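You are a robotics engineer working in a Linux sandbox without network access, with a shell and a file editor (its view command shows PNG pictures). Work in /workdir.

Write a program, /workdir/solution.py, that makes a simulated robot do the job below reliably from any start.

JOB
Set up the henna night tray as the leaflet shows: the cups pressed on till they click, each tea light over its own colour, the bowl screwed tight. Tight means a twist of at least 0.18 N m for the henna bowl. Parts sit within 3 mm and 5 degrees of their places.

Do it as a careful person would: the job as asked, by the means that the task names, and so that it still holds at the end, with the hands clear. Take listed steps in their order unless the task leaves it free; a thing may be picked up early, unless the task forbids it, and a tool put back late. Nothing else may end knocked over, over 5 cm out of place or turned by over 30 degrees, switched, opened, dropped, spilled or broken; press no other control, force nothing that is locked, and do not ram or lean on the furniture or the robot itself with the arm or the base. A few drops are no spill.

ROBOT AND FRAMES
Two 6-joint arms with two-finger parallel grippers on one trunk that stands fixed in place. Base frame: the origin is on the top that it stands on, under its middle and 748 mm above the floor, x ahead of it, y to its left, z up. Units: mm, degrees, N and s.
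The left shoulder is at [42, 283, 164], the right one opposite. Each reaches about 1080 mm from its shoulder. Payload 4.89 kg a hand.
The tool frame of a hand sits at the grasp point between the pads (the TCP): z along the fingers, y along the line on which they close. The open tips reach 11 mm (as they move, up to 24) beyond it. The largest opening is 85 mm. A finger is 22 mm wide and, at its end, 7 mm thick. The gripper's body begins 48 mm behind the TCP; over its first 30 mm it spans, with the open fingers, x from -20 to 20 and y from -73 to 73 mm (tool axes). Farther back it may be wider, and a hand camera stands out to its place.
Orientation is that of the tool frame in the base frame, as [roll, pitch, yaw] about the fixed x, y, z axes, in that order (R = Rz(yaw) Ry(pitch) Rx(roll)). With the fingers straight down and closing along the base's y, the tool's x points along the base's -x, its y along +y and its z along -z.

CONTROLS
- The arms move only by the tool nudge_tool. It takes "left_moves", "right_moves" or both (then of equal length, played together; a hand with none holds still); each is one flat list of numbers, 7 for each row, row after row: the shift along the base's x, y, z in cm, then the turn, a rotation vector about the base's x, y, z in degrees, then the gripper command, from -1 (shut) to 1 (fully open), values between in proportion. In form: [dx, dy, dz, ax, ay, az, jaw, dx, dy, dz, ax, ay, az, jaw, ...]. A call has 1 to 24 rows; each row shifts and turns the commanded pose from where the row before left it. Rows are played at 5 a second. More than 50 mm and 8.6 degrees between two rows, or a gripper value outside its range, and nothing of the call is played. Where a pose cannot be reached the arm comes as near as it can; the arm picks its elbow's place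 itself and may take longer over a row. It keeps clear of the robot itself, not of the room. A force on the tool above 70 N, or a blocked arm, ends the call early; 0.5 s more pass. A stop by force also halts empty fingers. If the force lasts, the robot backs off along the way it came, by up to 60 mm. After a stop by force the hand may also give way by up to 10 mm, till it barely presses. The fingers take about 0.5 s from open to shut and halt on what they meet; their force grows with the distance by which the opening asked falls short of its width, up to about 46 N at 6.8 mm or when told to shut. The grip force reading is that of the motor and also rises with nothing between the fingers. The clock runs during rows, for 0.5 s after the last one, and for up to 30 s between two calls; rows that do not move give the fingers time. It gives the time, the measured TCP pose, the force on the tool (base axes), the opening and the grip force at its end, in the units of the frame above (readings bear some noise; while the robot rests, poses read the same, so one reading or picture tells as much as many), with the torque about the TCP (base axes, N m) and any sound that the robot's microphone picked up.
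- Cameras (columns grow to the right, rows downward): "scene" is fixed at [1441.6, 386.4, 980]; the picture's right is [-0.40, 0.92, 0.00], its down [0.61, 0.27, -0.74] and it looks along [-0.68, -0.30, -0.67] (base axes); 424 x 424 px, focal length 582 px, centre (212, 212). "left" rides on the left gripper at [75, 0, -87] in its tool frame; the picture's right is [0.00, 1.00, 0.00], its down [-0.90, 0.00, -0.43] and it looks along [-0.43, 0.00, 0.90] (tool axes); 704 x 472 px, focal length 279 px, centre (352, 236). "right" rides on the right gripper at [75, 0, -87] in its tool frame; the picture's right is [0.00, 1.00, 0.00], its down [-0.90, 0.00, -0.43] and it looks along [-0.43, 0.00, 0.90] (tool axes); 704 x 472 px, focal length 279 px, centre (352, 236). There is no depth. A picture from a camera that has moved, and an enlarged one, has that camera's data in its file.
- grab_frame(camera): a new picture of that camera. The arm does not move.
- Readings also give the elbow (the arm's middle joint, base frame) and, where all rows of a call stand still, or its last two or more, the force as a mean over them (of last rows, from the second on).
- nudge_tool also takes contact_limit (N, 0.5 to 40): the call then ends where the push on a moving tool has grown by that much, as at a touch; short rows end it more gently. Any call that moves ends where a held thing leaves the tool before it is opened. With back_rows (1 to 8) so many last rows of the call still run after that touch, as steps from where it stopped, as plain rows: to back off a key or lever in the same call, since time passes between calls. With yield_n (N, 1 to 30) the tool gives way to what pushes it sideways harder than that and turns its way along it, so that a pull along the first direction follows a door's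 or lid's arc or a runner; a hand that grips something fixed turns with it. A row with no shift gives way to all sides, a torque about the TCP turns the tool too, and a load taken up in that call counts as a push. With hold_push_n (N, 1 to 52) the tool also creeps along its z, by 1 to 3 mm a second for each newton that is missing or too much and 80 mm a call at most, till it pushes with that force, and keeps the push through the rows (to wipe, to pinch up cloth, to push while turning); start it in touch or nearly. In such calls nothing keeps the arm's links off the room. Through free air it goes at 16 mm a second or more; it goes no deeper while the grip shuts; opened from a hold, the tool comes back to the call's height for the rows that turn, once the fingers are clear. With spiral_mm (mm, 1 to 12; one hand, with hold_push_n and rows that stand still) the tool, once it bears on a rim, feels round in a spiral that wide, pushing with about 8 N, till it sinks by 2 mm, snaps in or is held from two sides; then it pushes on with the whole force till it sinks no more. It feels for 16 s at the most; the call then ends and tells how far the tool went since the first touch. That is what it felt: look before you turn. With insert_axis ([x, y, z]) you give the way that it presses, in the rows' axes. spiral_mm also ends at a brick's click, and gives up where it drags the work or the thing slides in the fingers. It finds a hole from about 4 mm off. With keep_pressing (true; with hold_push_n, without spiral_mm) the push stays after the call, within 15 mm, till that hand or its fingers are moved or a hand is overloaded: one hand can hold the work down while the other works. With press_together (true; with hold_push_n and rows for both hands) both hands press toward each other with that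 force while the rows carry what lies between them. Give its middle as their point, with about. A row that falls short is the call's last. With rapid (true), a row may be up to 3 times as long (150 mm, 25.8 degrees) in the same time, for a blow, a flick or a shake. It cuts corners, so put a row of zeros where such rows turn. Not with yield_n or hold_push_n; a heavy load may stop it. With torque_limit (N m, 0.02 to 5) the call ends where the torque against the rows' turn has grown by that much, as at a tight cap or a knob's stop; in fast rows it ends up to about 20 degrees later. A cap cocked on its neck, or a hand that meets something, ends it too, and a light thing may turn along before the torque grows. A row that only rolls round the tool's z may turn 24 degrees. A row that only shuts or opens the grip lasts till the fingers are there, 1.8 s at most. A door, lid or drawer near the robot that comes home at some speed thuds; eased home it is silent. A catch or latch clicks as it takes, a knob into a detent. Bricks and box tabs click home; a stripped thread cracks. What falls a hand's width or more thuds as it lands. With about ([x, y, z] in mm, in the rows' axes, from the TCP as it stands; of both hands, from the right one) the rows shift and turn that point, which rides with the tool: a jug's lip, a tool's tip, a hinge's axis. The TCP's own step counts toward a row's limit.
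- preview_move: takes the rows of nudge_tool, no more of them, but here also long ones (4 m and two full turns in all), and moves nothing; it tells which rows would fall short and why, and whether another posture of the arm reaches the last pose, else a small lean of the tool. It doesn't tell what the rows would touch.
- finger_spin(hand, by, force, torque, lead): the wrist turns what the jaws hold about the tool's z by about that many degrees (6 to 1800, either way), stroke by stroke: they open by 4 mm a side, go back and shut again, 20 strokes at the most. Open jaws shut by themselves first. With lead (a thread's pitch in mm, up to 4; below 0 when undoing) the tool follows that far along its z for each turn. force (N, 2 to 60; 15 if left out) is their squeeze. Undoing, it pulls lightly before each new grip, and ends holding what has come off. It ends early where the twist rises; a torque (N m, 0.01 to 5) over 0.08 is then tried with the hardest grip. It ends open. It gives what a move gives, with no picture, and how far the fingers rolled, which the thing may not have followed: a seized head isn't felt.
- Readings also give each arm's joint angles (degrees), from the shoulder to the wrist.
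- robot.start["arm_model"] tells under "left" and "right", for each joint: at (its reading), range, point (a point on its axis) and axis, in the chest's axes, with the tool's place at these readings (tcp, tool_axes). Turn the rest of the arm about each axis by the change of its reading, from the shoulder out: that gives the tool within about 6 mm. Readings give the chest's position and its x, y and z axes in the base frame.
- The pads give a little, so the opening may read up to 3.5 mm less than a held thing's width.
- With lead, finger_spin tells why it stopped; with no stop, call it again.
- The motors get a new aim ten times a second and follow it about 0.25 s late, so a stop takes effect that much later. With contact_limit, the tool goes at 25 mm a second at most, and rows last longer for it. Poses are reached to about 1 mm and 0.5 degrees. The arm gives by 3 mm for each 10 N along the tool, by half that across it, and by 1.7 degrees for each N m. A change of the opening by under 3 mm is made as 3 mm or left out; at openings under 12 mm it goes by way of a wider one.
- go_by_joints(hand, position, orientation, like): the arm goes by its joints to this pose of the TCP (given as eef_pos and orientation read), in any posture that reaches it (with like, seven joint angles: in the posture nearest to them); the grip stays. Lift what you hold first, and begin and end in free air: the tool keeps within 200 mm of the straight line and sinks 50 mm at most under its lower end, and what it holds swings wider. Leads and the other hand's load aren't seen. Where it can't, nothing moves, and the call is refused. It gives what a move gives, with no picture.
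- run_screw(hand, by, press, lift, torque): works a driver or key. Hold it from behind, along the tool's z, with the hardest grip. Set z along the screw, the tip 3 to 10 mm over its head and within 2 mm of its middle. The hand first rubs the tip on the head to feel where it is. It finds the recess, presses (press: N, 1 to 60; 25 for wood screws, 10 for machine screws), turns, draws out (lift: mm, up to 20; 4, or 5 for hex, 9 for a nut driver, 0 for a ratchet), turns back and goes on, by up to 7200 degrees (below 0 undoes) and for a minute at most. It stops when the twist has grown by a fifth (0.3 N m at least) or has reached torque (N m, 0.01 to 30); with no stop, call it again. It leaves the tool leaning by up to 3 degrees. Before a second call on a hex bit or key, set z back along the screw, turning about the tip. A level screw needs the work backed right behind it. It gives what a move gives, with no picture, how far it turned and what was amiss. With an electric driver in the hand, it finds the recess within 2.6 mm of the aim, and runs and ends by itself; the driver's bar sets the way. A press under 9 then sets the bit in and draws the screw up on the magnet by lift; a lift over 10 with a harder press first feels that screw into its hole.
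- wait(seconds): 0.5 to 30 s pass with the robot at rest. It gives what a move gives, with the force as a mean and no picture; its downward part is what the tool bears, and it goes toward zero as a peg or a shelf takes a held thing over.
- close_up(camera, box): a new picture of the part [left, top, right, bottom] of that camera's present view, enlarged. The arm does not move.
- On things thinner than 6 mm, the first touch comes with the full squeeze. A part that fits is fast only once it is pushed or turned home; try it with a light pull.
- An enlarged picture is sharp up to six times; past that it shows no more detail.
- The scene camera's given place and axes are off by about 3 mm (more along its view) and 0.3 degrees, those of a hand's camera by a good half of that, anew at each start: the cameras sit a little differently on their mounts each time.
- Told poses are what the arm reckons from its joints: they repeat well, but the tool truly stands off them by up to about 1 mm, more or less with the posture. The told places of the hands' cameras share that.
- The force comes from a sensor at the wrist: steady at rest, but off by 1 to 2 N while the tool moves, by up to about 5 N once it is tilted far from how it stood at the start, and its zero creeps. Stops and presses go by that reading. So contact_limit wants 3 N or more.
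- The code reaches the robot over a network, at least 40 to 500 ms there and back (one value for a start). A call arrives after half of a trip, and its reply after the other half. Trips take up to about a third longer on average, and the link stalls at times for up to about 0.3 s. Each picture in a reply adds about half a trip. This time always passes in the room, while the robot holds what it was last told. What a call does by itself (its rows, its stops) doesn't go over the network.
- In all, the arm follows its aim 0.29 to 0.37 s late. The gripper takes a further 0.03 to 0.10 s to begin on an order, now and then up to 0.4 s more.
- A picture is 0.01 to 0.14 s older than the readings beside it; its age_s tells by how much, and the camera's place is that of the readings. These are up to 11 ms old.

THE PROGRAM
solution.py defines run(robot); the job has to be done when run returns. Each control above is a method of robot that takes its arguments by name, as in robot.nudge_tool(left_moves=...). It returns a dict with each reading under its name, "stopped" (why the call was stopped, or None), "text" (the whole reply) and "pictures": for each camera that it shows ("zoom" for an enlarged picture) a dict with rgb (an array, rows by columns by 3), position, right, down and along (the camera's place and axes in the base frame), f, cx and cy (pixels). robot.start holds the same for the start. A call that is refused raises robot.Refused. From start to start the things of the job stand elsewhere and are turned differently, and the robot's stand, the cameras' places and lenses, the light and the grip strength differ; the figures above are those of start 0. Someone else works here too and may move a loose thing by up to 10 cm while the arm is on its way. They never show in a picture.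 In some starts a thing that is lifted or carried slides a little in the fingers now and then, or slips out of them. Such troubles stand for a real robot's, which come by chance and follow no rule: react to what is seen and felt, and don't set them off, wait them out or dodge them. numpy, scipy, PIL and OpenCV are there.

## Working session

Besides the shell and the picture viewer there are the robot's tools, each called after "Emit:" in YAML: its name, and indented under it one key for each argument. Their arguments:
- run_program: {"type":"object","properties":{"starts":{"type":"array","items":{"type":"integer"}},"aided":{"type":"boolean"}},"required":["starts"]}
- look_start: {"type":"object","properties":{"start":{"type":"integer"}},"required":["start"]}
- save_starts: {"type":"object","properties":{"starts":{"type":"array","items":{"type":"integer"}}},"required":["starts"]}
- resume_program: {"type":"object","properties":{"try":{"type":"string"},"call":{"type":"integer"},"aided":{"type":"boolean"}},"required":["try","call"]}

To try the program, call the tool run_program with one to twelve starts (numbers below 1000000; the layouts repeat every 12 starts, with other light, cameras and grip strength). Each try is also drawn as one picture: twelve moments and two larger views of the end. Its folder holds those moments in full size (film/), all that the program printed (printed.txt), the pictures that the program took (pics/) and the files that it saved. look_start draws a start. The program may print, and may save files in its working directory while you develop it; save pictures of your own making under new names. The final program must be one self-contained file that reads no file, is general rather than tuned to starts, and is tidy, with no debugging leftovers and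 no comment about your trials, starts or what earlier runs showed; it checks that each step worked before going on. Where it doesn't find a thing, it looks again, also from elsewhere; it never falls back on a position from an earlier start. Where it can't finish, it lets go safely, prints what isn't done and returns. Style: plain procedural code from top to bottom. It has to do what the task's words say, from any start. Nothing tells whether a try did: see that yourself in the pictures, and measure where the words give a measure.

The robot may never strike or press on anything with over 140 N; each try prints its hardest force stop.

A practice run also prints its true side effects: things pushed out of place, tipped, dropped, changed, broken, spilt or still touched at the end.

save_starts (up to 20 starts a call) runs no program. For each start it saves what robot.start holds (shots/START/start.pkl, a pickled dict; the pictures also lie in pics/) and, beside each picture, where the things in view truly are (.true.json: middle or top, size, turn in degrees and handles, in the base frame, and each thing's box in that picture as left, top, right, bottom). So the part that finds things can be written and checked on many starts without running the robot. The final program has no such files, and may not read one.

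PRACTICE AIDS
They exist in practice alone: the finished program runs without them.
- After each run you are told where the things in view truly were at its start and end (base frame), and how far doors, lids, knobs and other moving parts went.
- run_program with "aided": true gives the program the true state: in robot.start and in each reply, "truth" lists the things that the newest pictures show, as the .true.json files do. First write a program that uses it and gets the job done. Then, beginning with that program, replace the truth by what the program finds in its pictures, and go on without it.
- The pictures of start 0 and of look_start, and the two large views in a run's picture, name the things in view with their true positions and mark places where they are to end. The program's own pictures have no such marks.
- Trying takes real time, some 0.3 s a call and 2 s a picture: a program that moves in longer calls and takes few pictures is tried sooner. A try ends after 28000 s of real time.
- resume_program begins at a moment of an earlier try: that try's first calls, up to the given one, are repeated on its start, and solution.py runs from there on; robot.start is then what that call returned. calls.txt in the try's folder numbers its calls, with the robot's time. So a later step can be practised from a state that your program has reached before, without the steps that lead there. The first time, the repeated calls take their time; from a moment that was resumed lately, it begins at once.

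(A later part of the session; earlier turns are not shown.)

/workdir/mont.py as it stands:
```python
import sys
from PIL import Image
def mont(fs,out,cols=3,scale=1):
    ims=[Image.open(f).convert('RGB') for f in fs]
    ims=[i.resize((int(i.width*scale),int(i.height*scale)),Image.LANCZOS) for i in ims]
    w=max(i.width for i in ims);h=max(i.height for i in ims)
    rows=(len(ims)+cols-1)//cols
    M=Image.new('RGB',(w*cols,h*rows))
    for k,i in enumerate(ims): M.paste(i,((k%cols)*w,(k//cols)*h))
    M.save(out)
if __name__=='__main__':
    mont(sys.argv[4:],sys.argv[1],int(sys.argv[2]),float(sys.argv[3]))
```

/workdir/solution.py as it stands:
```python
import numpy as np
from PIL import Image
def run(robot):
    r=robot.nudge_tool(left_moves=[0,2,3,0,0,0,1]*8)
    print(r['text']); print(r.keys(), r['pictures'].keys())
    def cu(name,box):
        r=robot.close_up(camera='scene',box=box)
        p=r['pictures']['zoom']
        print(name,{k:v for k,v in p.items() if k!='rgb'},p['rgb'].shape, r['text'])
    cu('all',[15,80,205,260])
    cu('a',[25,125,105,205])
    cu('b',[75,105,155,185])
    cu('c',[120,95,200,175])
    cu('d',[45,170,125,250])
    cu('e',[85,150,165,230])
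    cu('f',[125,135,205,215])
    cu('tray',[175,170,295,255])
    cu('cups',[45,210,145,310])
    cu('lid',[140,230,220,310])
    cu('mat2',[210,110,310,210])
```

```bash
cd /workdir; ls -R runs/002_start11 | head -50; head -c 3000 runs/002_start11/printed.txt; cat runs/002_start11/calls.txt; python3 mont.py /tmp/m.png 3 1.5 $(ls runs/002_start11/pics/*zoom*.png | head -7)
```

```text
runs/002_start11:
calls.txt
film
film.png
pics
printed.txt
solution.py

runs/002_start11/film:
00_0s.png
01_0s.png
02_0s.png
03_5s.png
04_5s.png
05_5s.png
06_5s.png
07_5s.png
08_5s.png
09_8s.png
10_8s.png
11_8s.png

runs/002_start11/pics:
000_left.json
000_left.png
000_right.json
000_right.png
000_scene.json
000_scene.png
002_zoom.json
002_zoom.png
003_zoom.json
003_zoom.png
004_zoom.json
004_zoom.png
005_zoom.json
005_zoom.png
006_zoom.json
006_zoom.png
007_zoom.json
007_zoom.png
009_zoom.json
009_zoom.png
010_zoom.json
010_zoom.png
011_zoom.json
011_zoom.png
012_zoom.json
012_zoom.png
013_zoom.json
time_s: 2.4
left_eef_pos: [461.6, 266.7, 605.3]
left_orientation: [-179.9, 0.1, 179.9]
left_contact_force: [0.1, -0.1, 0.8]
left_moment: [0.02, 0.02, -0.04]
left_width: 85.3
left_finger_force: 0.0
left_joint angles: [2.7, 1.8, 0.0, 47.0, 48.8, 89.9, 2.6]
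left_elbow: [73.0, 412.2, 588.9]
right_eef_pos: [490.8, -271.5, 363.4]
right_orientation: [180.0, 0.0, 180.0]
right_contact_force: [0.1, 0.1, -0.1]
right_moment: [-0.02, 0.01, -0.01]
right_width: 85.3
right_finger_force: 0.0
right_joint angles: [1.9, -7.5, 0.0, 94.6, 87.0, 90.0, 1.9]
right_elbow: [4.0, -414.8, 585.0]
left joints allow a turn about the tool's z of: [170.0, -170.0]
chest position: [-0.1, 0.0, 164.1]
chest axes: [[1.0, 0.0, 0.0], [0.0, 1.0, 0.0], [0.0, 0.0, 1.0]]
dict_keys(['stopped', 'text', 'time_s', 'left_eef_pos', 'left_orientation', 'left_contact_force', 'left_moment', 'left_width', 'left_finger_force', 'left_joint angles', 'left_elbow', 'right_eef_pos', 'right_orientation', 'right_contact_force', 'right_moment', 'right_width', 'right_finger_force', 'right_joint angles', 'right_elbow', "left joints allow a turn about the tool's z of", 'chest position', 'chest axes', 'truth', 'pictures']) dict_keys([])
all {'position': array([1221. , -116.4,  710.8]), 'right': array([0.1223, 0.9925, 0.    ]), 'down': array([ 0.6226, -0.0767, -0.7788]), 'along': array([-0.7729,  0.0952, -0.6273]), 'f': 851.1, 'cx': 439.6, 'cy': 305.7, 'age_s': 0.077} (424, 424, 3) 2.23 times; it has an f, cx and cy of its own
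a {'position': array([1221. , -116.4,  710.8]), 'right': array([0.1223, 0.9925, 0.    ]), 'down': array([ 0.6226, -0.0767, -0.7788]), 'along': array([-0.7729,  0.0952, -0.6273]), 'f': 2021.4, 'cx': 991.1, 'cy': 461.1, 'age_s': 0.071} (424, 424, 3) 5.30 times; it has an f, cx and cy of its own
b {'position': array([1221. , -116.4,  710.8]), 'right': array([0.1223, 0.9925, 0.    ]), 'down': array([ 0.6226, -0.0767, -0.7788]), 'along': array([-0.7729,  0.0952, -0.6273]), 'f': 2021.4, 'cx': 726.1, 'cy': 567.1, 'age_s': 0.056} (424, 424, 3) 5.30 times; it has an f, cx and cy of its own
c {'position': array([1221. , -116.4,  710.8]), 'right': array([0.1223, 0.9925, 0.    ]), 'down': array([ 0.6226, -0.0767, -0.7788]), 'along': array([-0.7729,  0.0952, -0.6273]), 'f': 2021.4, 'cx': 487.6, 'cy': 620.1, 'age_s': 0.107} (424, 424, 3) 5.30 times; it has an f, cx and cy of its own
d {'position': array([1221. , -116.4,  710.8]), 'right': array([0.1223, 0.9925, 0.    ]), 'down': array([ 0.6226, -0.0767, -0.7788]), 'along': array([-0.7729,  0.0952, -0.6273]), 'f': 2021.4, 'cx': 885.1, 'cy': 222.6, 'age_s': 0.045} (424, 424, 3) 5.30 times; it has an f, cx and cy of its own
e {'position': array([1221. , -116.4,  710.8]), 'right': array([0.1223, 0.9925, 0.    ]), 'down': array([ 0.6226, -0.0767, -0.7788]), 'along': array([-0.7729,  0.0952, -0.6273]), 'f': 2021.4, 'cx': 673.1, 'cy': 328.6, 'age_s': 0.086} (424, 424, 3) 5.30 times; it has an f, cx and cy of its own
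f {'position': array([1221. , -116.4,  710.8])1 2.4 s nudge_tool
2 2.7 s close_up
3 3.3 s close_up
4 3.8 s close_up
5 4.3 s close_up
6 4.8 s close_up
7 5.3 s close_up
8 5.8 s close_up
9 6.4 s close_up
10 6.9 s close_up
11 7.4 s close_up
12 8.0 s close_up
```

View /tmp/m.png

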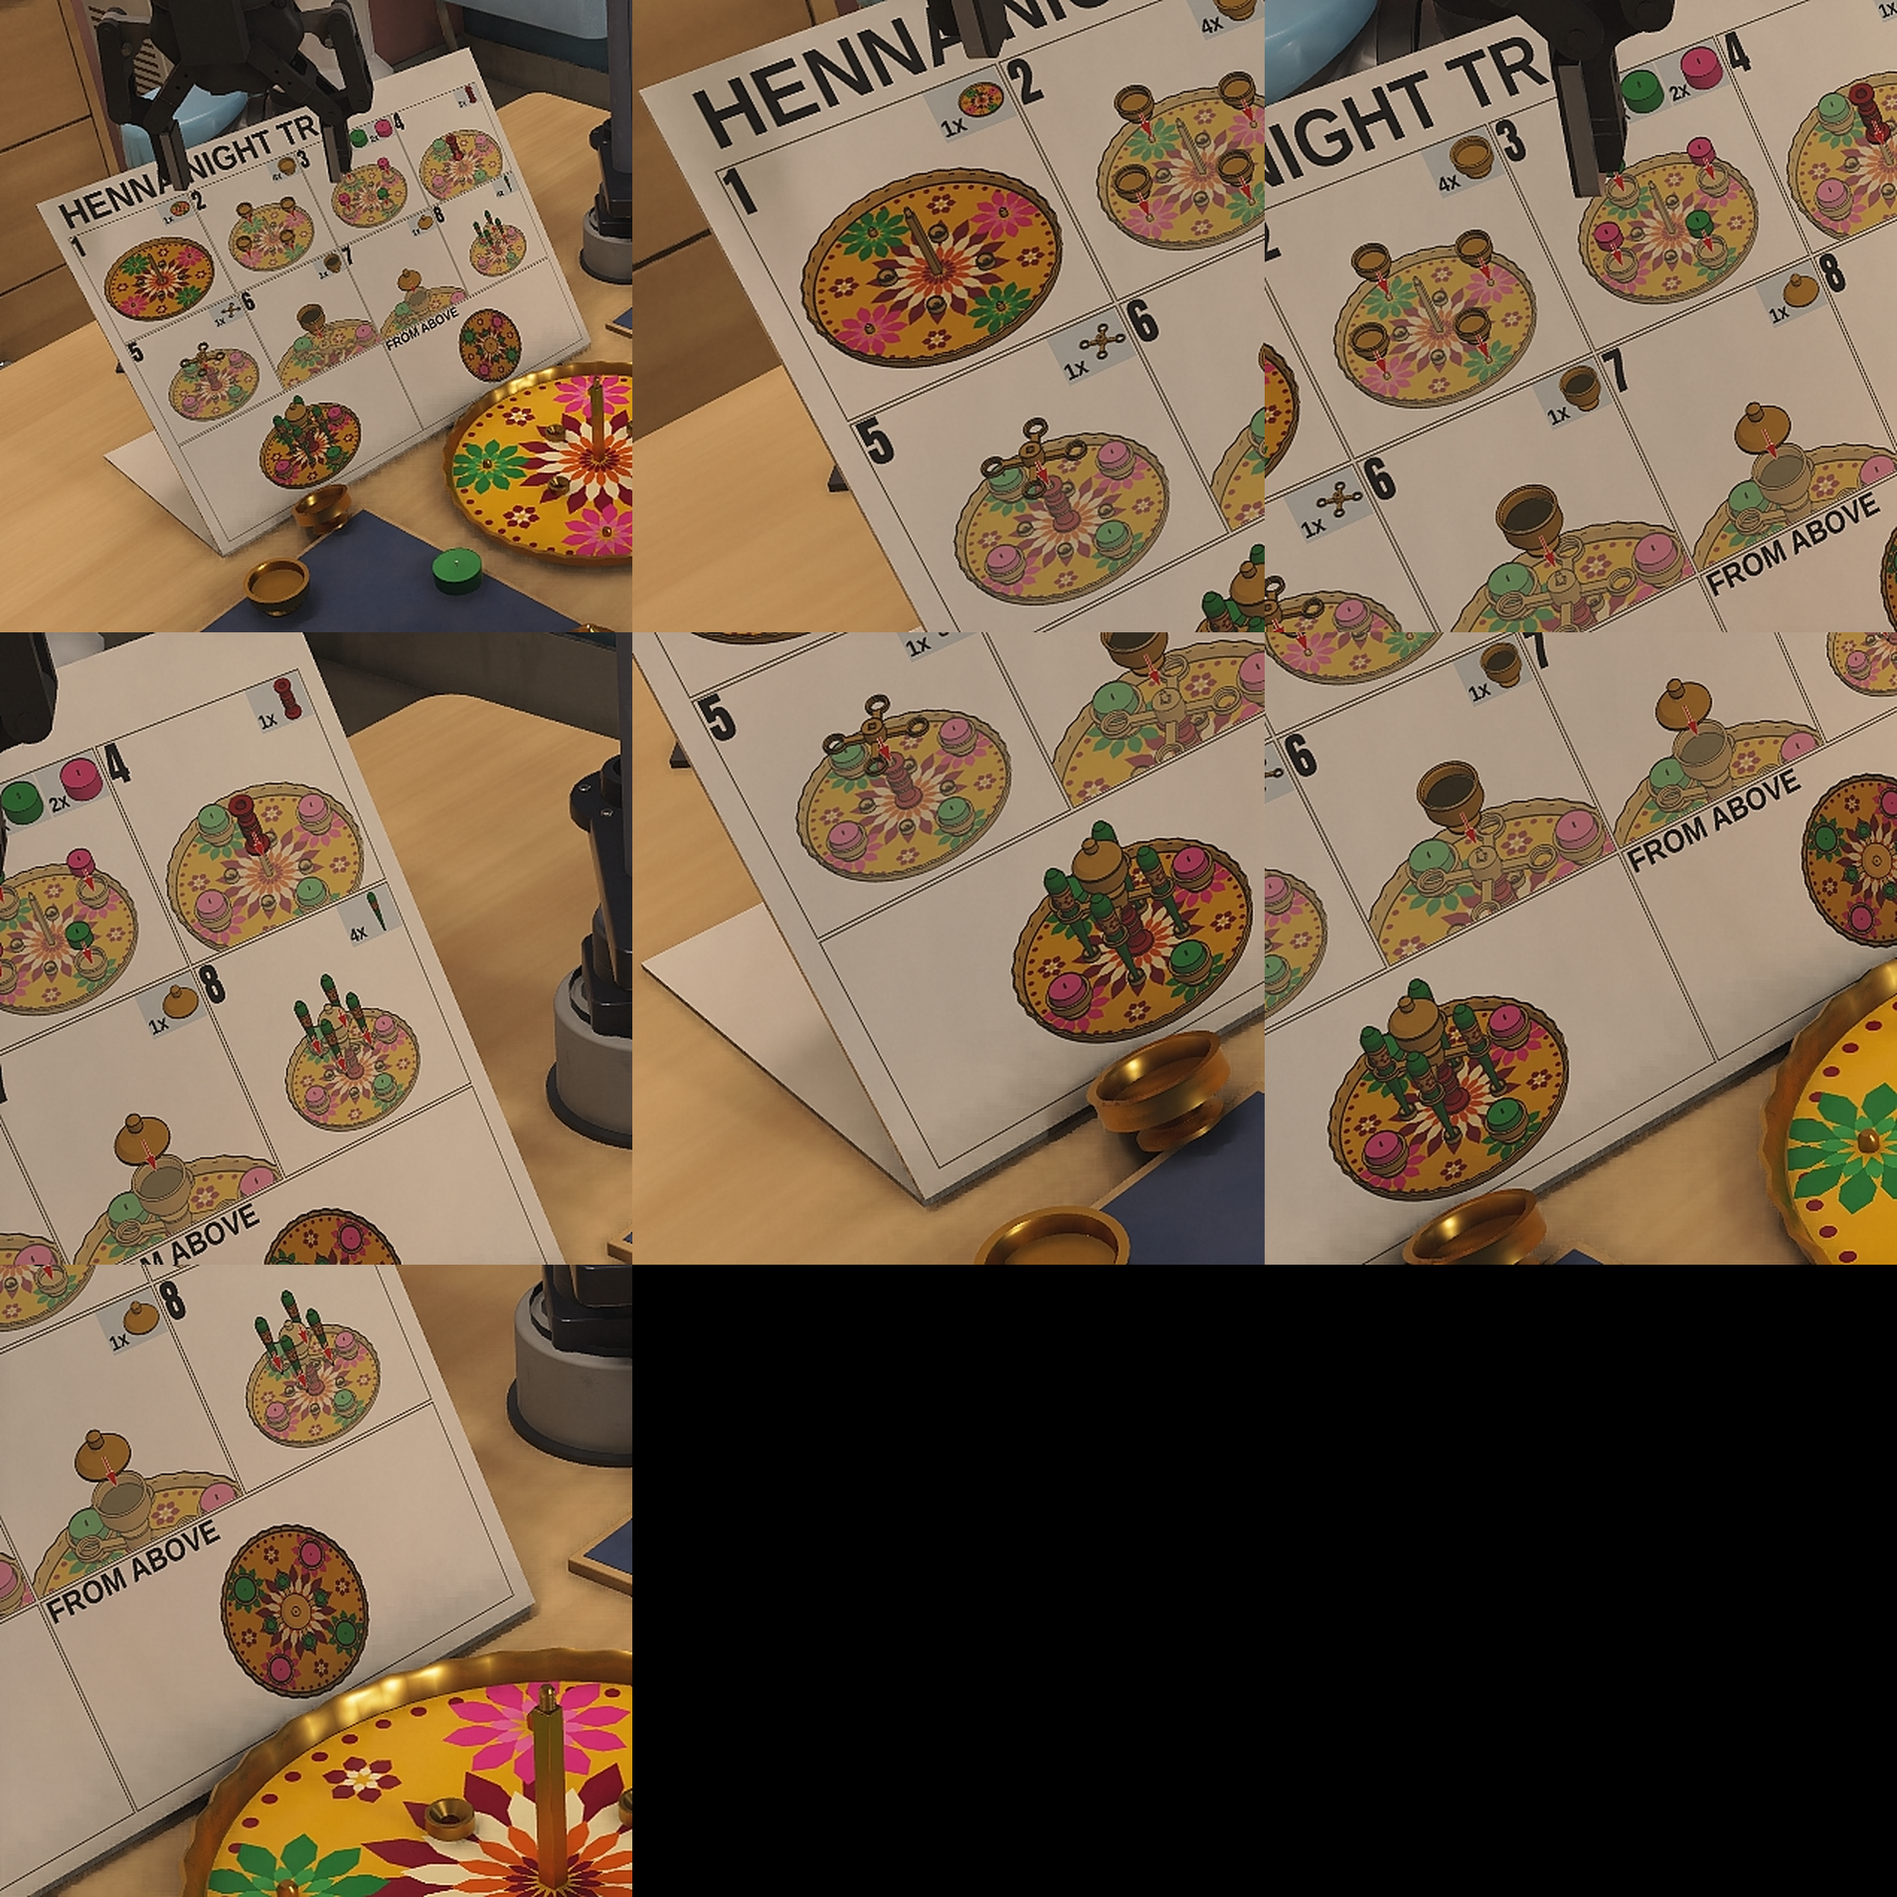

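View /workdir/runs/002_start11/film.png

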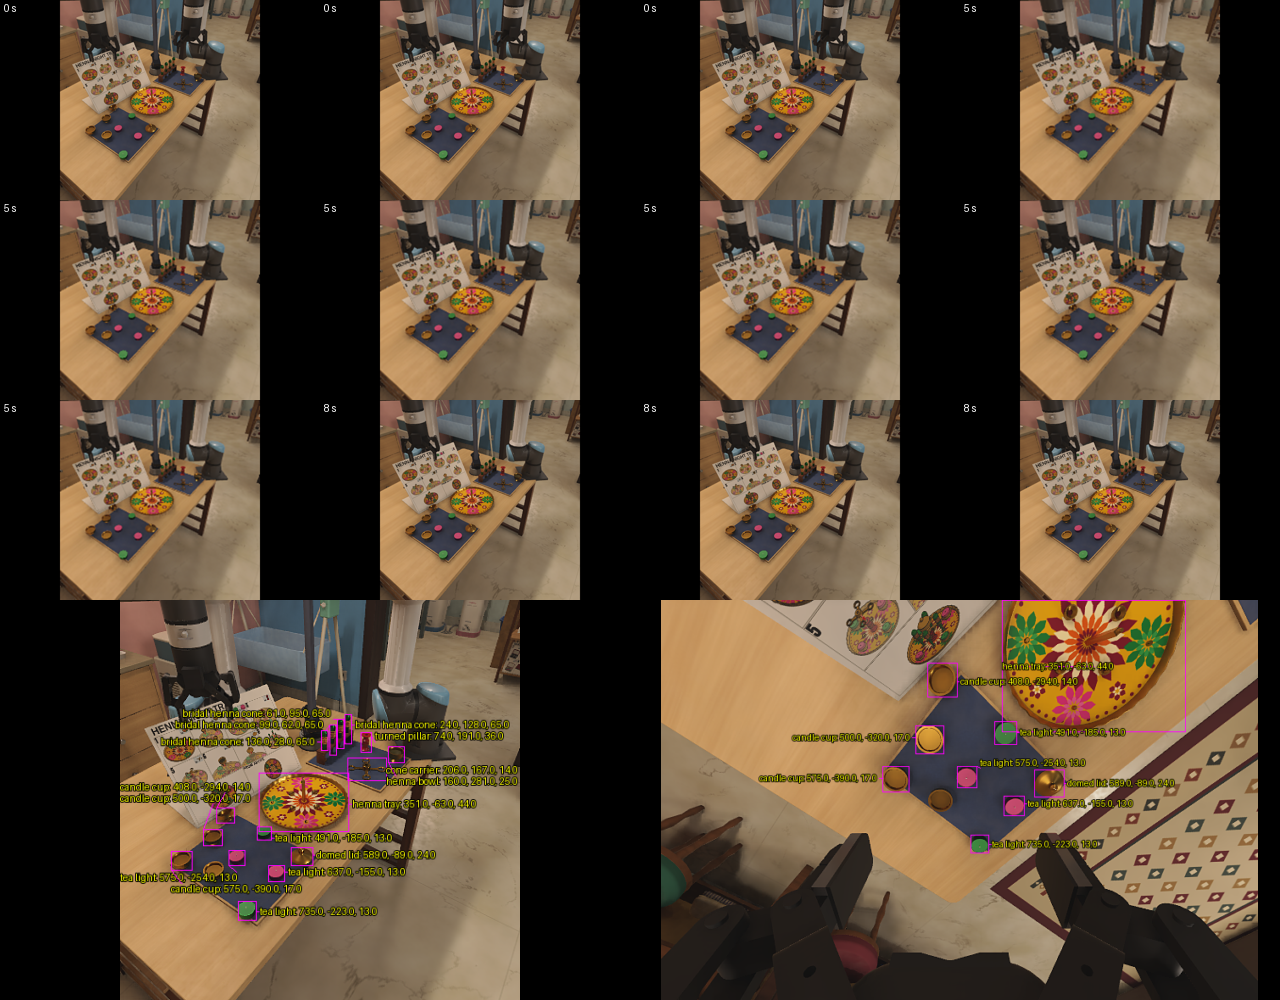

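```bash
cd /workdir; python3 mont.py /tmp/m.png 2 1.8 $(ls runs/002_start11/pics/*zoom*.png | tail -4)
```

```text
(no output)
```

View /tmp/m.png

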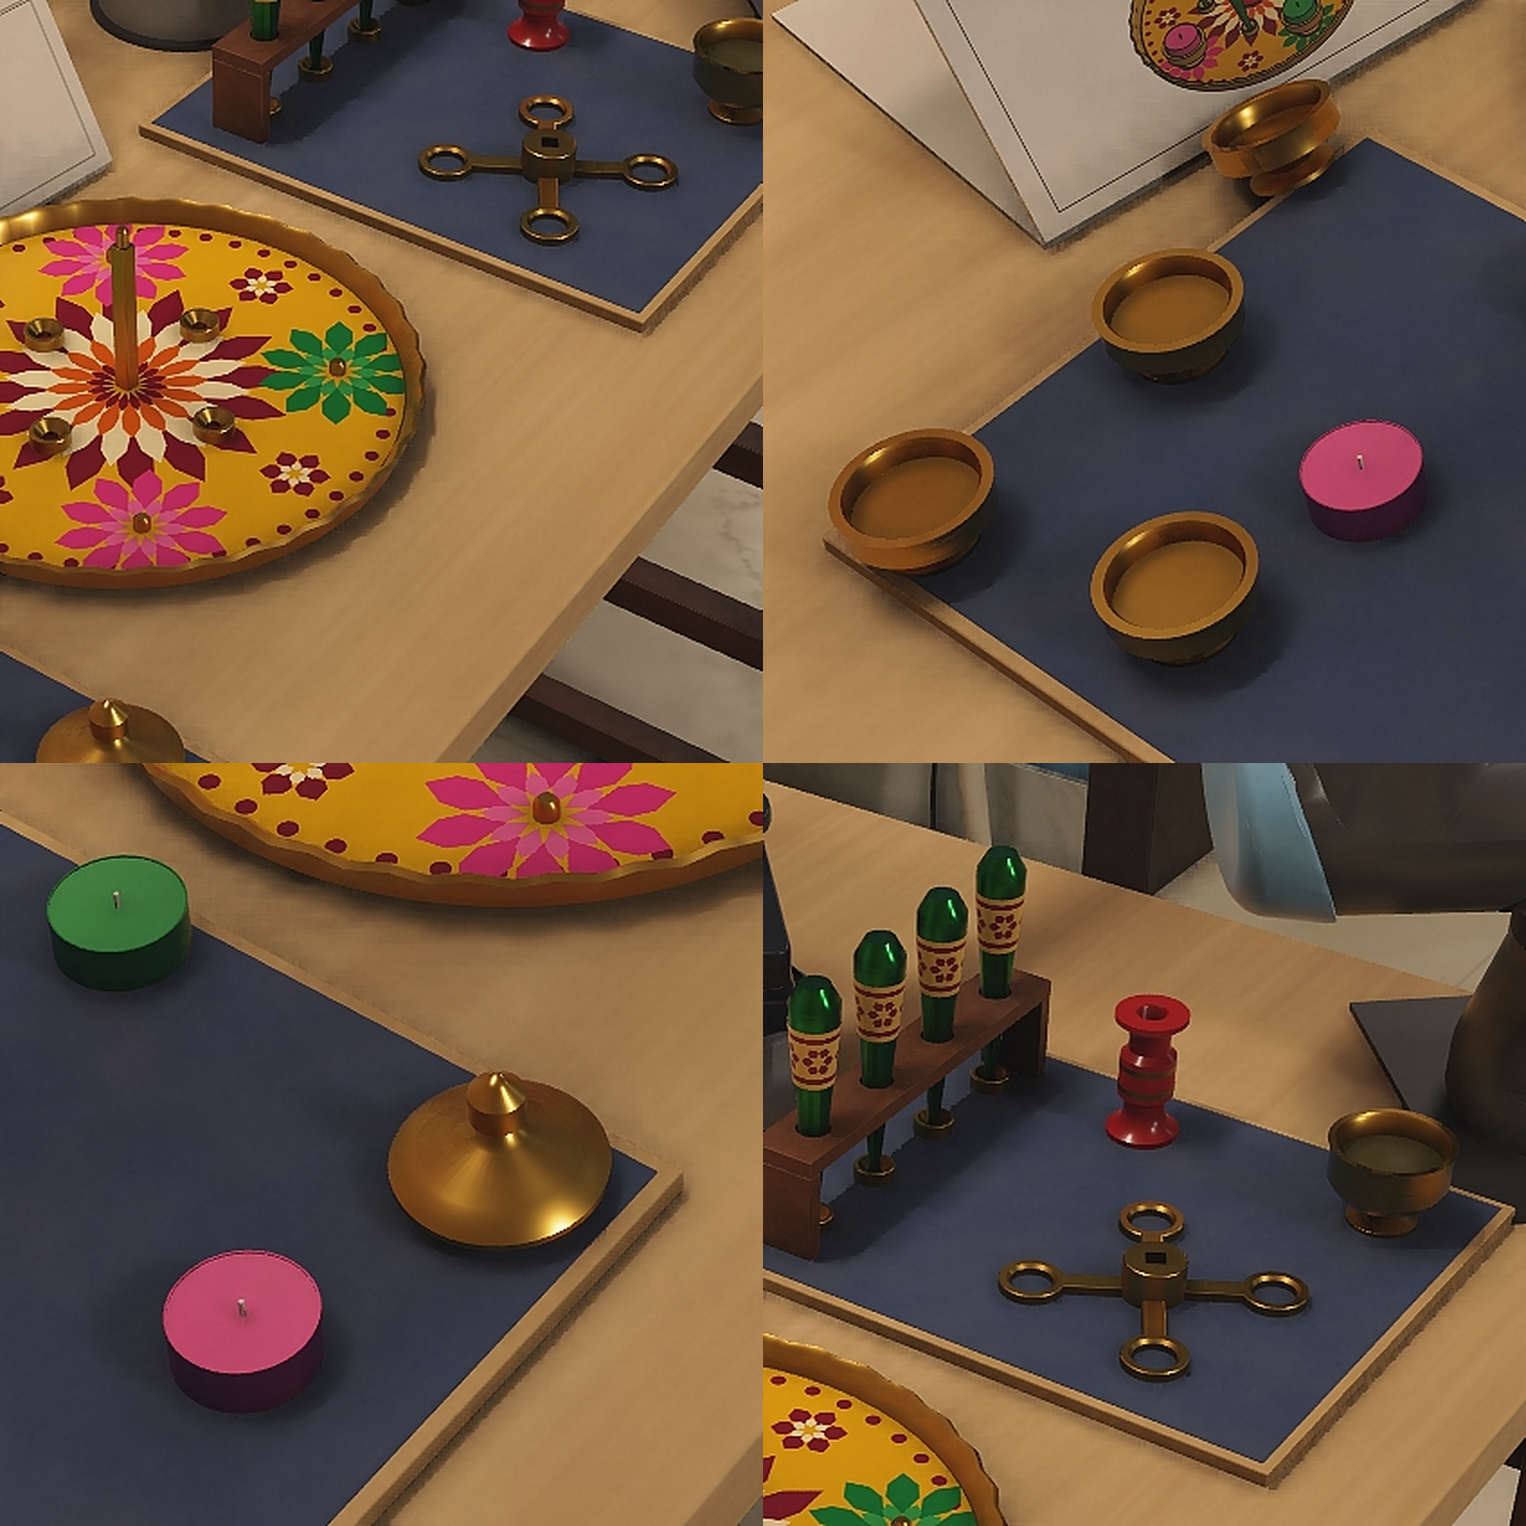

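Emit:
save_starts:
  starts: [14,15,21,12,13,16,23]

```text
shots/14: start.pkl, pics/000_scene.true.json, pics/000_right.true.json, pics/000_left.true.json
shots/15: start.pkl, pics/000_scene.true.json, pics/000_right.true.json, pics/000_left.true.json
shots/21: start.pkl, pics/000_scene.true.json, pics/000_right.true.json, pics/000_left.true.json
start 12: the simulator could not run this start; take another
shots/13: start.pkl, pics/000_scene.true.json, pics/000_right.true.json, pics/000_left.true.json
start 16: the simulator could not run this start; take another
shots/23: start.pkl, pics/000_scene.true.json, pics/000_right.true.json, pics/000_left.true.json
```

```bash
cd /workdir; python3 mont.py /tmp/m.png 3 1.3 shots/{14,15,21,13,23}/pics/000_scene.png
cat > tr.py <<'E'
import json,pickle,sys
for s in sys.argv[1:]:
    T={}
    for c in ['scene','left','right']:
        d=json.load(open(f'shots/{s}/pics/000_{c}.true.json'))
        for t in d['things']: T[(t['name'],tuple(t['centre']))]=t
    p=pickle.load(open(f'shots/{s}/start.pkl','rb'))
    print(s,'L%d'%(int(s)%12),p['left_eef_pos'],p['right_eef_pos'],p['pictures']['scene']['position'],p['pictures']['scene']['f'])
    print('   ','; '.join(f"{t['name'].split()[-1]} {[int(v) for v in t['centre']]}"+(f" y{t['yaw']:.0f}" if t['name'] in('henna tray','cone carrier') else '')+(f" TILT{t['tilt']}" if t['tilt'] else '') for k,t in sorted(T.items())))
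E
python3 tr.py 14 15 21 1 13 11 23
```

```text
14 L2 [513.8, 226.3, 274.5] [425.1, -211.8, 336.5] [ 962.3 -292.8  911.9] 412.3
    cone [42, 162, 60]; cone [80, 130, 60]; cone [118, 98, 60]; cone [157, 66, 60]; cup [479, -213, 12]; cup [539, -262, 12]; cup [617, -351, 12]; carrier [222, 206, 9] y170; lid [571, -87, 19]; bowl [173, 319, 20]; tray [362, -28, 39] y139; light [529, -153, 8]; light [589, -202, 8]; light [673, -72, 8]; light [744, -190, 8]; pillar [103, 259, 31]
15 L3 [514.3, 223.8, 294.0] [521.1, -208.3, 340.1] [1096.8  487.2  754.9] 355.4
    cone [394, 247, 61]; cone [396, 297, 61]; cone [397, 347, 61]; cone [399, 397, 61]; cup [341, -183, 13]; cup [364, -259, 13]; cup [376, -335, 13]; carrier [545, 281, 10] y118; lid [583, -172, 20]; bowl [604, 389, 21]; tray [484, 24, 40] y90; light [459, -182, 9]; light [535, -251, 9]; light [592, -280, 9]; light [603, -357, 9]; pillar [479, 399, 32]
21 L9 [657.3, 324.9, 275.3] [653.1, -281.4, 274.9] [1071.   157.1  892.9] 424.2
    cone [467, 239, 66]; cone [502, 274, 66]; cone [538, 309, 66]; cone [573, 344, 66]; cup [45, -139, 18]; cup [108, -93, 18]; cup [165, -19, 18]; carrier [618, 122, 15] y-29; lid [292, -212, 25]; bowl [747, 188, 26]; tray [384, 23, 45] y44; light [121, -308, 14]; light [176, -169, 14]; light [209, -218, 14]; light [280, -134, 14]; pillar [653, 253, 37]
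1 L1 [340.5, 187.2, 298.0] [653.6, -282.4, 272.3] [1290.4  931.5  859.8] 561.3
    cone [407, 277, 60]; cone [409, 327, 60]; cone [411, 377, 60]; cone [413, 427, 60]; cup [283, -160, 4]; cup [365, -221, 12]; cup [379, -333, 12]; carrier [558, 310, 9] y118; lid [586, -155, 19]; bowl [603, 496, 15] TILT61; tray [463, 58, 39] y89; light [458, -232, 8]; light [514, -175, 8]; light [547, -346, 8]; light [602, -237, 8]; pillar [493, 428, 31]
13 L1 [328.3, 207.5, 276.6] [653.7, -281.6, 277.4] [1085.1  811.3 1141.3] 582.3
    cone [407, 277, 62]; cone [409, 327, 62]; cone [411, 377, 62]; cone [413, 427, 62]; cup [283, -160, 6]; cup [365, -221, 14]; cup [379, -333, 14]; carrier [558, 310, 11] y118; lid [586, -155, 21]; bowl [603, 496, 17] TILT61; tray [463, 58, 41] y89; light [458, -232, 10]; light [514, -175, 10]; light [547, -346, 10]; light [602, -237, 10]; pillar [493, 428, 33]
11 L11 [462.3, 106.8, 365.3] [490.8, -271.5, 363.4] [1221.  -116.4  710.8] 381.4
    cone [24, 128, 65]; cone [61, 95, 65]; cone [99, 62, 65]; cone [136, 28, 65]; cup [408, -294, 14] TILT22; cup [500, -320, 17]; cup [575, -390, 17]; carrier [206, 167, 14] y168; lid [589, -89, 24]; bowl [160, 281, 25]; tray [351, -63, 44] y134; light [491, -185, 13]; light [575, -254, 13]; light [637, -155, 13]; light [735, -223, 13]; pillar [74, 191, 36]
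23 L11 [464.8, 94.5, 362.2] [487.0, -278.2, 361.8] [1184.4 -151.8 1241.5] 554.2
    cone [24, 128, 60]; cone [61, 95, 60]; cone [99, 62, 60]; cone [136, 28, 60]; cup [408, -294, 9] TILT22; cup [500, -320, 12]; cup [575, -390, 12]; cup [620, -305, 12]; carrier [206, 167, 9] y168; lid [589, -89, 19]; bowl [160, 281, 20]; tray [351, -62, 39] y134; light [491, -185, 8]; light [575, -254, 8]; light [637, -155, 8]; light [735, -223, 8]
```

View /tmp/m.png

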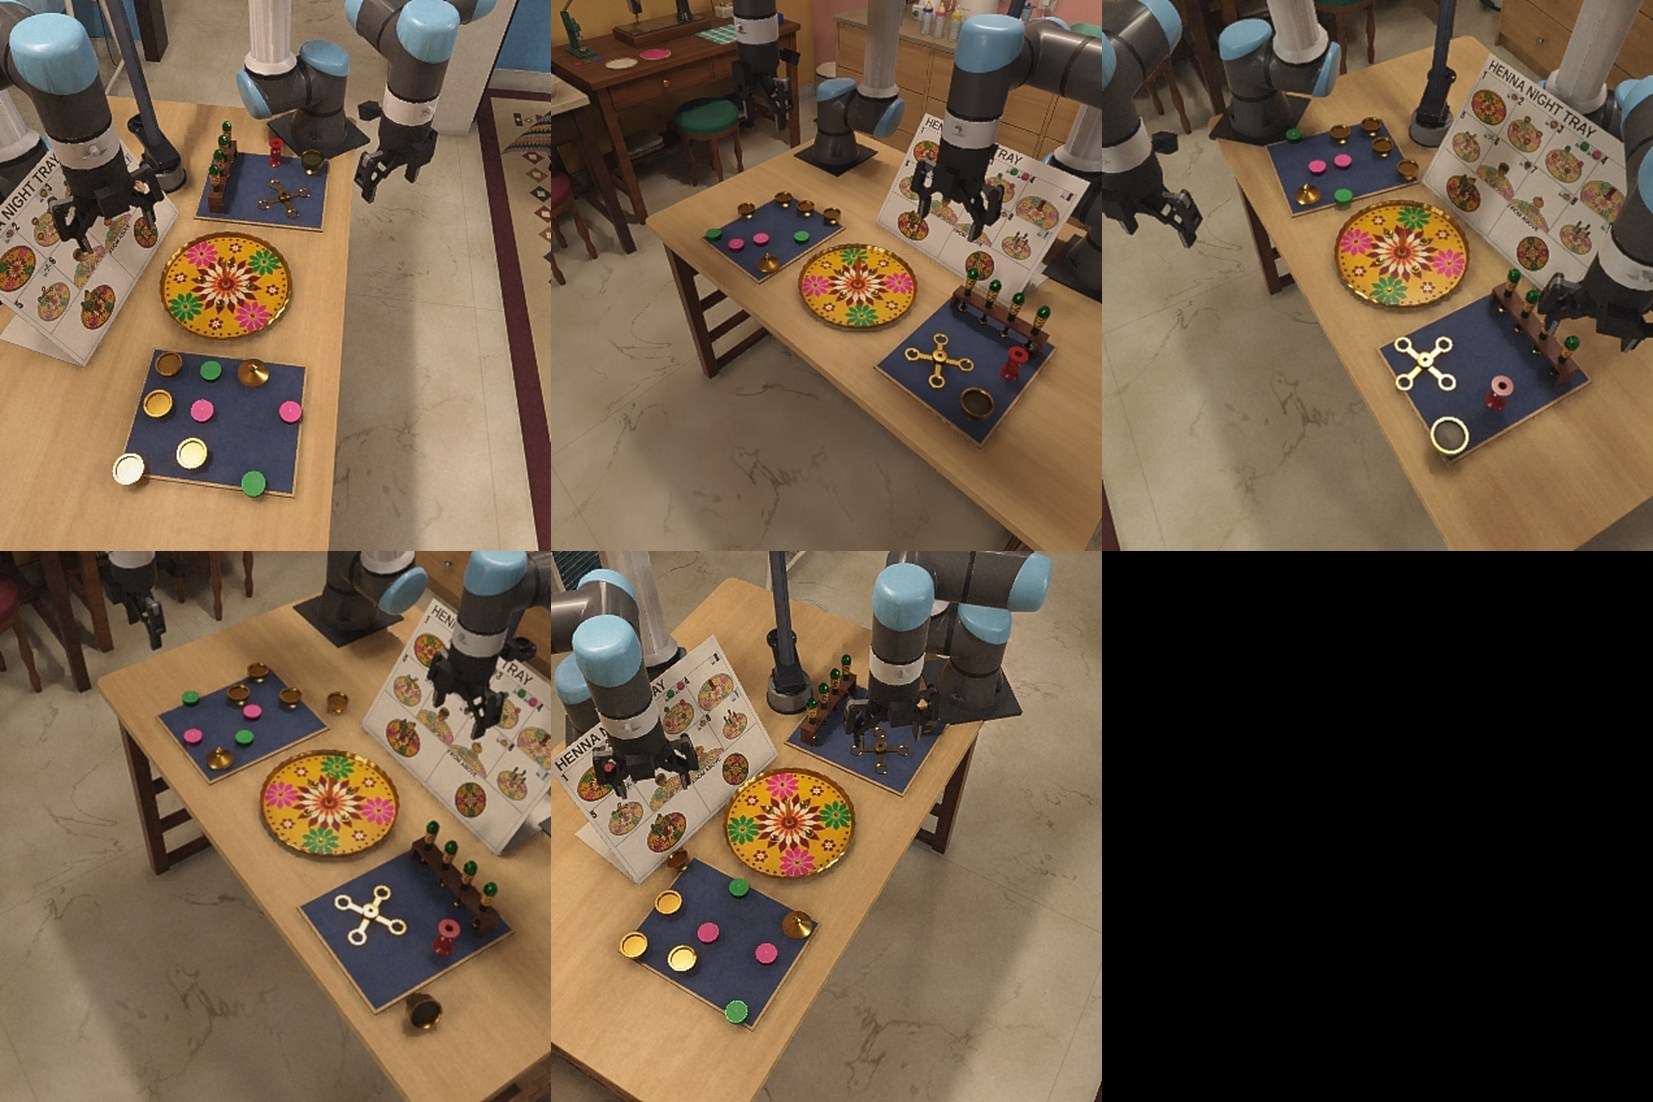

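```bash
mkdir -p /workdir/dev; cd /workdir; cat > dev/base.py <<'E'
import numpy as np, pickle, time, os
from scipy.spatial.transform import Rotation as Rot
S={}
def down(yaw):
    "tool x (camera side) points to azimuth yaw"
    return Rot.from_euler('xyz',[180,0,yaw],degrees=True).as_matrix()
def pose(h):
    r=S['r']; return np.array(r[h+'_eef_pos']),Rot.from_euler('xyz',r[h+'_orientation'],degrees=True).as_matrix()
def brief(h,tag=''):
    r=S['r']
    extra=[l for l in r['text'].split('\n') if not l.startswith(('time_s','left_','right_','chest','left joints','right joints'))]
    print(tag,r['time_s'],h,r[h+'_eef_pos'],r[h+'_orientation'],'F',r[h+'_contact_force'],'M',r[h+'_moment'],'w',r[h+'_width'],r[h+'_finger_force'],r['stopped'],extra)
def rows(h,rs,**kw):
    for i in range(0,len(rs),24):
        S['r']=S['robot'].nudge_tool(**{h+'_moves':[float(v) for r in rs[i:i+24] for v in r]},**kw)
        if S['r']['stopped']: break
    return S['r']
def move(h,p,R=None,w=None,step=40,ang=8,**kw):
    p0,R0=pose(h)
    if R is None: R=R0
    if w is not None: S['jaw'][h]=w/42.5-1
    d=np.array(p)-p0; rv=Rot.from_matrix(R@R0.T).as_rotvec(degrees=True)
    n=int(max(np.ceil(np.linalg.norm(d)/step),np.ceil(np.linalg.norm(rv)/ang),1))
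    return rows(h,[[*(d/n/10),*(rv/n),S['jaw'][h]]]*n,**kw)
def grip(h,w):
    S['jaw'][h]=w/42.5-1
    return rows(h,[[0,0,0,0,0,0,S['jaw'][h]]])
def keep(name,pic,h):
    pic=dict(pic); 
    if h in('left','right'): pic['tcp']=pose(h); pic['w']=S['r'][h+'_width']; pic['q']=S['r'][h+'_joint angles']
    pic['hand']=h
    pickle.dump(pic,open(name+'.pkl','wb'))
def snap(h,name):
    pic=S['robot'].grab_frame(camera=h)['pictures'][h]; keep(name,pic,h); return pic
def zoom(h,name,P,rad):
    p,R=pose(h)
    c=p+R@[75,0,-87]; a=R@[-0.43,0,0.903]; dn=R@[-0.903,0,-0.43]; rt=R[:,1]
    d=np.array(P)-c; z=d@a; u=352+279.2*(d@rt)/z; v=236+279.2*(d@dn)/z; s=max(279.2*rad/z,40)
    box=[int(max(0,u-s*1.49)),int(max(0,v-s)),int(min(704,u+s*1.49)),int(min(472,v+s))]
    r=S['robot'].close_up(camera=h,box=box); pic=r['pictures']['zoom']; keep(name,pic,h); print(name,box,pic['rgb'].shape,pic['f'],pic['cx'],pic['cy'],r['text']); return pic
def init(robot):
    S['robot']=robot; S['r']=robot.start; S['jaw']={'left':1,'right':1}
def truth(name):
    return [t for t in S['robot'].start['truth'] if name in t['name']]
E
cat dev/base.py > solution.py; cat >> solution.py <<'E'
def run(robot):
    init(robot); t0=time.time()
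    print(os.getcwd(), os.listdir('.'), os.path.exists('/workdir/dev'))
    print(type(robot.start['truth']), str(robot.start['truth'])[:300])
    T=np.array(truth('tray')[0]['centre'])
    h='right'
    move('left',[480,400,350])
    for k,yaw in enumerate([180,90,180,270,340]):
        move(h,[T[0],T[1],200],down(yaw)); brief(h,'tray')
        if k!=2: snap(h,f'tray{yaw}')
    move(h,[T[0],T[1],130],down(270));move(h,[T[0],T[1],130],down(180)); brief(h); snap(h,'traylow')
    rows(h,[[0,0,0,0,0,0,1]]); brief(h,'still')
    rows(h,[[0,0,0,0,0,0,1]]); brief(h,'still')
    for i in range(4):
        rows(h,[[0.02,0,0,0,0,0,1]]); brief(h,'+0.2x')
    for i in range(3):
        move(h,[T[0],T[1],130],down(180)); brief(h,'corr')
    zoom(h,'rod',[T[0],T[1],80],20)
    zoom(h,'peg',[T[0]-100,T[1],0],30)
    zoom(h,'sock',[T[0]+38,T[1]+38,0],30)
    for n in ['cup','light','lid']:
        c=np.array(truth(n)[0]['centre'])
        move(h,[c[0],c[1],130],down(180)); move(h,[c[0],c[1],55],down(180)); brief(h,n); zoom(h,n,c,40); snap(h,n+'_w')
        move(h,[c[0],c[1],130],down(180))
    move(h,[450,-400,350])
    h='left'
    for n,z,rad in [('pillar',85,45),('carrier',50,70),('bowl',65,40)]:
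        c=np.array(truth(n)[0]['centre'])
        move(h,[c[0],c[1],200],down(270)); move(h,[c[0],c[1],z+(60 if n=='pillar' else 0)],down(270)); brief(h,n); zoom(h,n,c,rad); snap(h,n+'_w')
        move(h,[c[0],c[1],200],down(270))
    move(h,[500,500,350],down(180))
    snap('scene','scene')
    print(robot.preview_move(left_moves=[-35,-18,-30,0,0,0,1])['text'])
    r=robot.preview_move(left_moves=[-5,-18,-10,0,0,0,1]); print(r)
    print('real',time.time()-t0)
E
```

```text
(no output)
```

Emit:
run_program:
  starts: [15]
  aided: true

```text
start 15: the program ran to its end; ended at 65 s after 60 calls; force stops 0; side effects: none; picture: runs/004_start15/film.png
truly, at the start (base frame, mm): henna tray middle [484.0, 24.0, 40.0], turned 90.0 degrees; turned pillar middle [479.0, 399.0, 32.0], turned 88.0 degrees; cone carrier middle [545.0, 281.0, 10.0], turned 118.0 degrees; domed lid middle [583.0, -172.0, 20.0], turned -76.0 degrees; bridal henna cone middle [394.0, 247.0, 61.0], turned 88.0 degrees; tea light middle [535.0, -251.0, 9.0], turned -89.0 degrees; bridal henna cone middle [396.0, 297.0, 61.0], turned 88.0 degrees; tea light middle [603.0, -357.0, 9.0], turned 46.0 degrees; bridal henna cone middle [397.0, 347.0, 61.0], turned 88.0 degrees; tea light middle [592.0, -280.0, 9.0], turned -33.0 degrees; bridal henna cone middle [399.0, 397.0, 61.0], turned 88.0 degrees; tea light middle [459.0, -182.0, 9.0], turned 88.0 degrees; henna bowl middle [604.0, 389.0, 21.0], turned -2.0 degrees; candle cup middle [376.0, -335.0, 13.0], turned -2.0 degrees; candle cup middle [364.0, -259.0, 13.0], turned -120.0 degrees; candle cup middle [341.0, -183.0, 13.0], turned 84.0 degrees
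truly, at the end (base frame, mm): henna tray middle [484.0, 24.0, 40.0], turned 90.0 degrees; turned pillar middle [479.0, 399.0, 32.0], turned 88.0 degrees; cone carrier middle [545.0, 281.0, 10.0], turned 118.0 degrees; domed lid middle [583.0, -172.0, 20.0], turned -76.0 degrees; bridal henna cone middle [394.0, 247.0, 61.0], turned 88.0 degrees; tea light middle [535.0, -251.0, 9.0], turned -89.0 degrees; bridal henna cone middle [396.0, 297.0, 61.0], turned 88.0 degrees; tea light middle [603.0, -357.0, 9.0], turned 46.0 degrees; bridal henna cone middle [397.0, 347.0, 61.0], turned 88.0 degrees; tea light middle [592.0, -280.0, 9.0], turned -33.0 degrees; bridal henna cone middle [399.0, 397.0, 61.0], turned 88.0 degrees; tea light middle [459.0, -182.0, 9.0], turned 88.0 degrees; henna bowl middle [604.0, 389.0, 21.0], turned -2.0 degrees; candle cup middle [376.0, -335.0, 13.0], turned -2.0 degrees; candle cup middle [364.0, -259.0, 13.0], turned -120.0 degrees; candle cup middle [341.0, -183.0, 13.0], turned 84.0 degrees
hand would fall short: row 1 (row 1: the arm would meet the robot's body; short by 138.0 mm and 0.0 degrees; no clear posture reaches the last pose from here)
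{'stopped': None, 'text': 'every row is in reach', 'every row is in reach': '', 'truth': [{'name': 'henna tray', 'centre': [484.0, 24.0, 40.0], 'size': [272.0, 272.0, 94.0], 'yaw': 90.0, 'tilt': 0, 'foot_top_z': [-7.0, 87.0]}, {'name': 'turned pillar', 'centre': [479.0, 399.0, 32.0], 'size': [34.0, 34.0, 62.0], 'yaw': 88.0, 'tilt': 0, 'foot_top_z': [1.0, 63.0]}, {'name': 'cone carrier', 'centre': [545.0, 281.0, 10.0], 'size': [133.0, 133.0, 18.0], 'yaw': 118.0, 'tilt': 0, 'foot_top_z': [1.0, 19.0]}, {'name': 'domed lid', 'centre': [583.0, -172.0, 20.0], 'size': [57.0, 57.0, 38.0], 'yaw': -76.0, 'tilt': 0, 'foot_top_z': [1.0, 39.0]}, {'name': 'bridal henna cone', 'centre': [394.0, 247.0, 61.0], 'size': [23.0, 23.0, 120.0], 'yaw': 88.0, 'tilt': 0, 'foot_top_z': [1.0, 121.0]}, {'name': 'tea light', 'centre': [535.0, -251.0, 9.0], 'size': [38.0, 38.0, 16.0], 'yaw': -89.0, 'tilt': 0, 'foot_top_z': [1.0, 17.0]}, {'name': 'bridal henna cone', 'centre': [396.0, 297.0, 61.0], 'size': [23.0, 23.0, 120.0], 'yaw': 88.0, 'tilt': 0, 'foot_top_z': [1.0, 121.0]}, {'name': 'tea light', 'centre': [603.0, -357.0, 9.0], 'size': [38.0, 38.0, 16.0], 'yaw': 46.0, 'tilt': 0, 'foot_top_z': [1.0, 17.0]}, {'name': 'bridal henna cone', 'centre': [397.0, 347.0, 61.0], 'size': [23.0, 23.0, 120.0], 'yaw': 88.0, 'tilt': 0, 'foot_top_z': [1.0, 121.0]}, {'name': 'tea light', 'centre': [592.0, -280.0, 9.0], 'size': [38.0, 38.0, 16.0], 'yaw': -33.0, 'tilt': 0, 'foot_top_z': [1.0, 17.0]}, {'name': 'bridal henna cone', 'centre': [399.0, 397.0, 61.0], 'size': [23.0, 23.0, 120.0], 'yaw': 88.0, 'tilt': 0, 'foot_top_z': [1.0, 121.0]}, {'name': 'tea light', 'centre': [459.0, -182.0, 9.0], 'size': [38.0, 38.0, 16.0], 'yaw': 88.0, 'tilt': 0, 'foot_top_z': [1.0, 17.0]}, {'name': 'henna bowl', 'centre': [604.0, 389.0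, 21.0], 'size': [55.0, 55.0, 40.0], 'yaw': -2.0, 'tilt': 0, 'foot_top_z': [1.0, 41.0]}, {'name': 'candle cup', 'centre': [376.0, -335.0, 13.0], 'size': [48.0, 48.0, 24.0], 'yaw': -2.0, 'tilt': 0, 'foot_top_z': [1.0, 25.0]}, {'name': 'candle cup', 'centre': [364.0, -259.0, 13.0], 'size': [48.0, 48.0, 24.0], 'yaw': -120.0, 'tilt': 0, 'foot_top_z': [1.0, 25.0]}, {'name': 'candle cup', 'centre': [341.0, -183.0, 13.0], 'size': [48.0, 48.0, 24.0], 'yaw': 84.0, 'tilt': 0, 'foot_top_z': [1.0, 25.0]}], 'pictures': {}}
real 43.893994092941284
```

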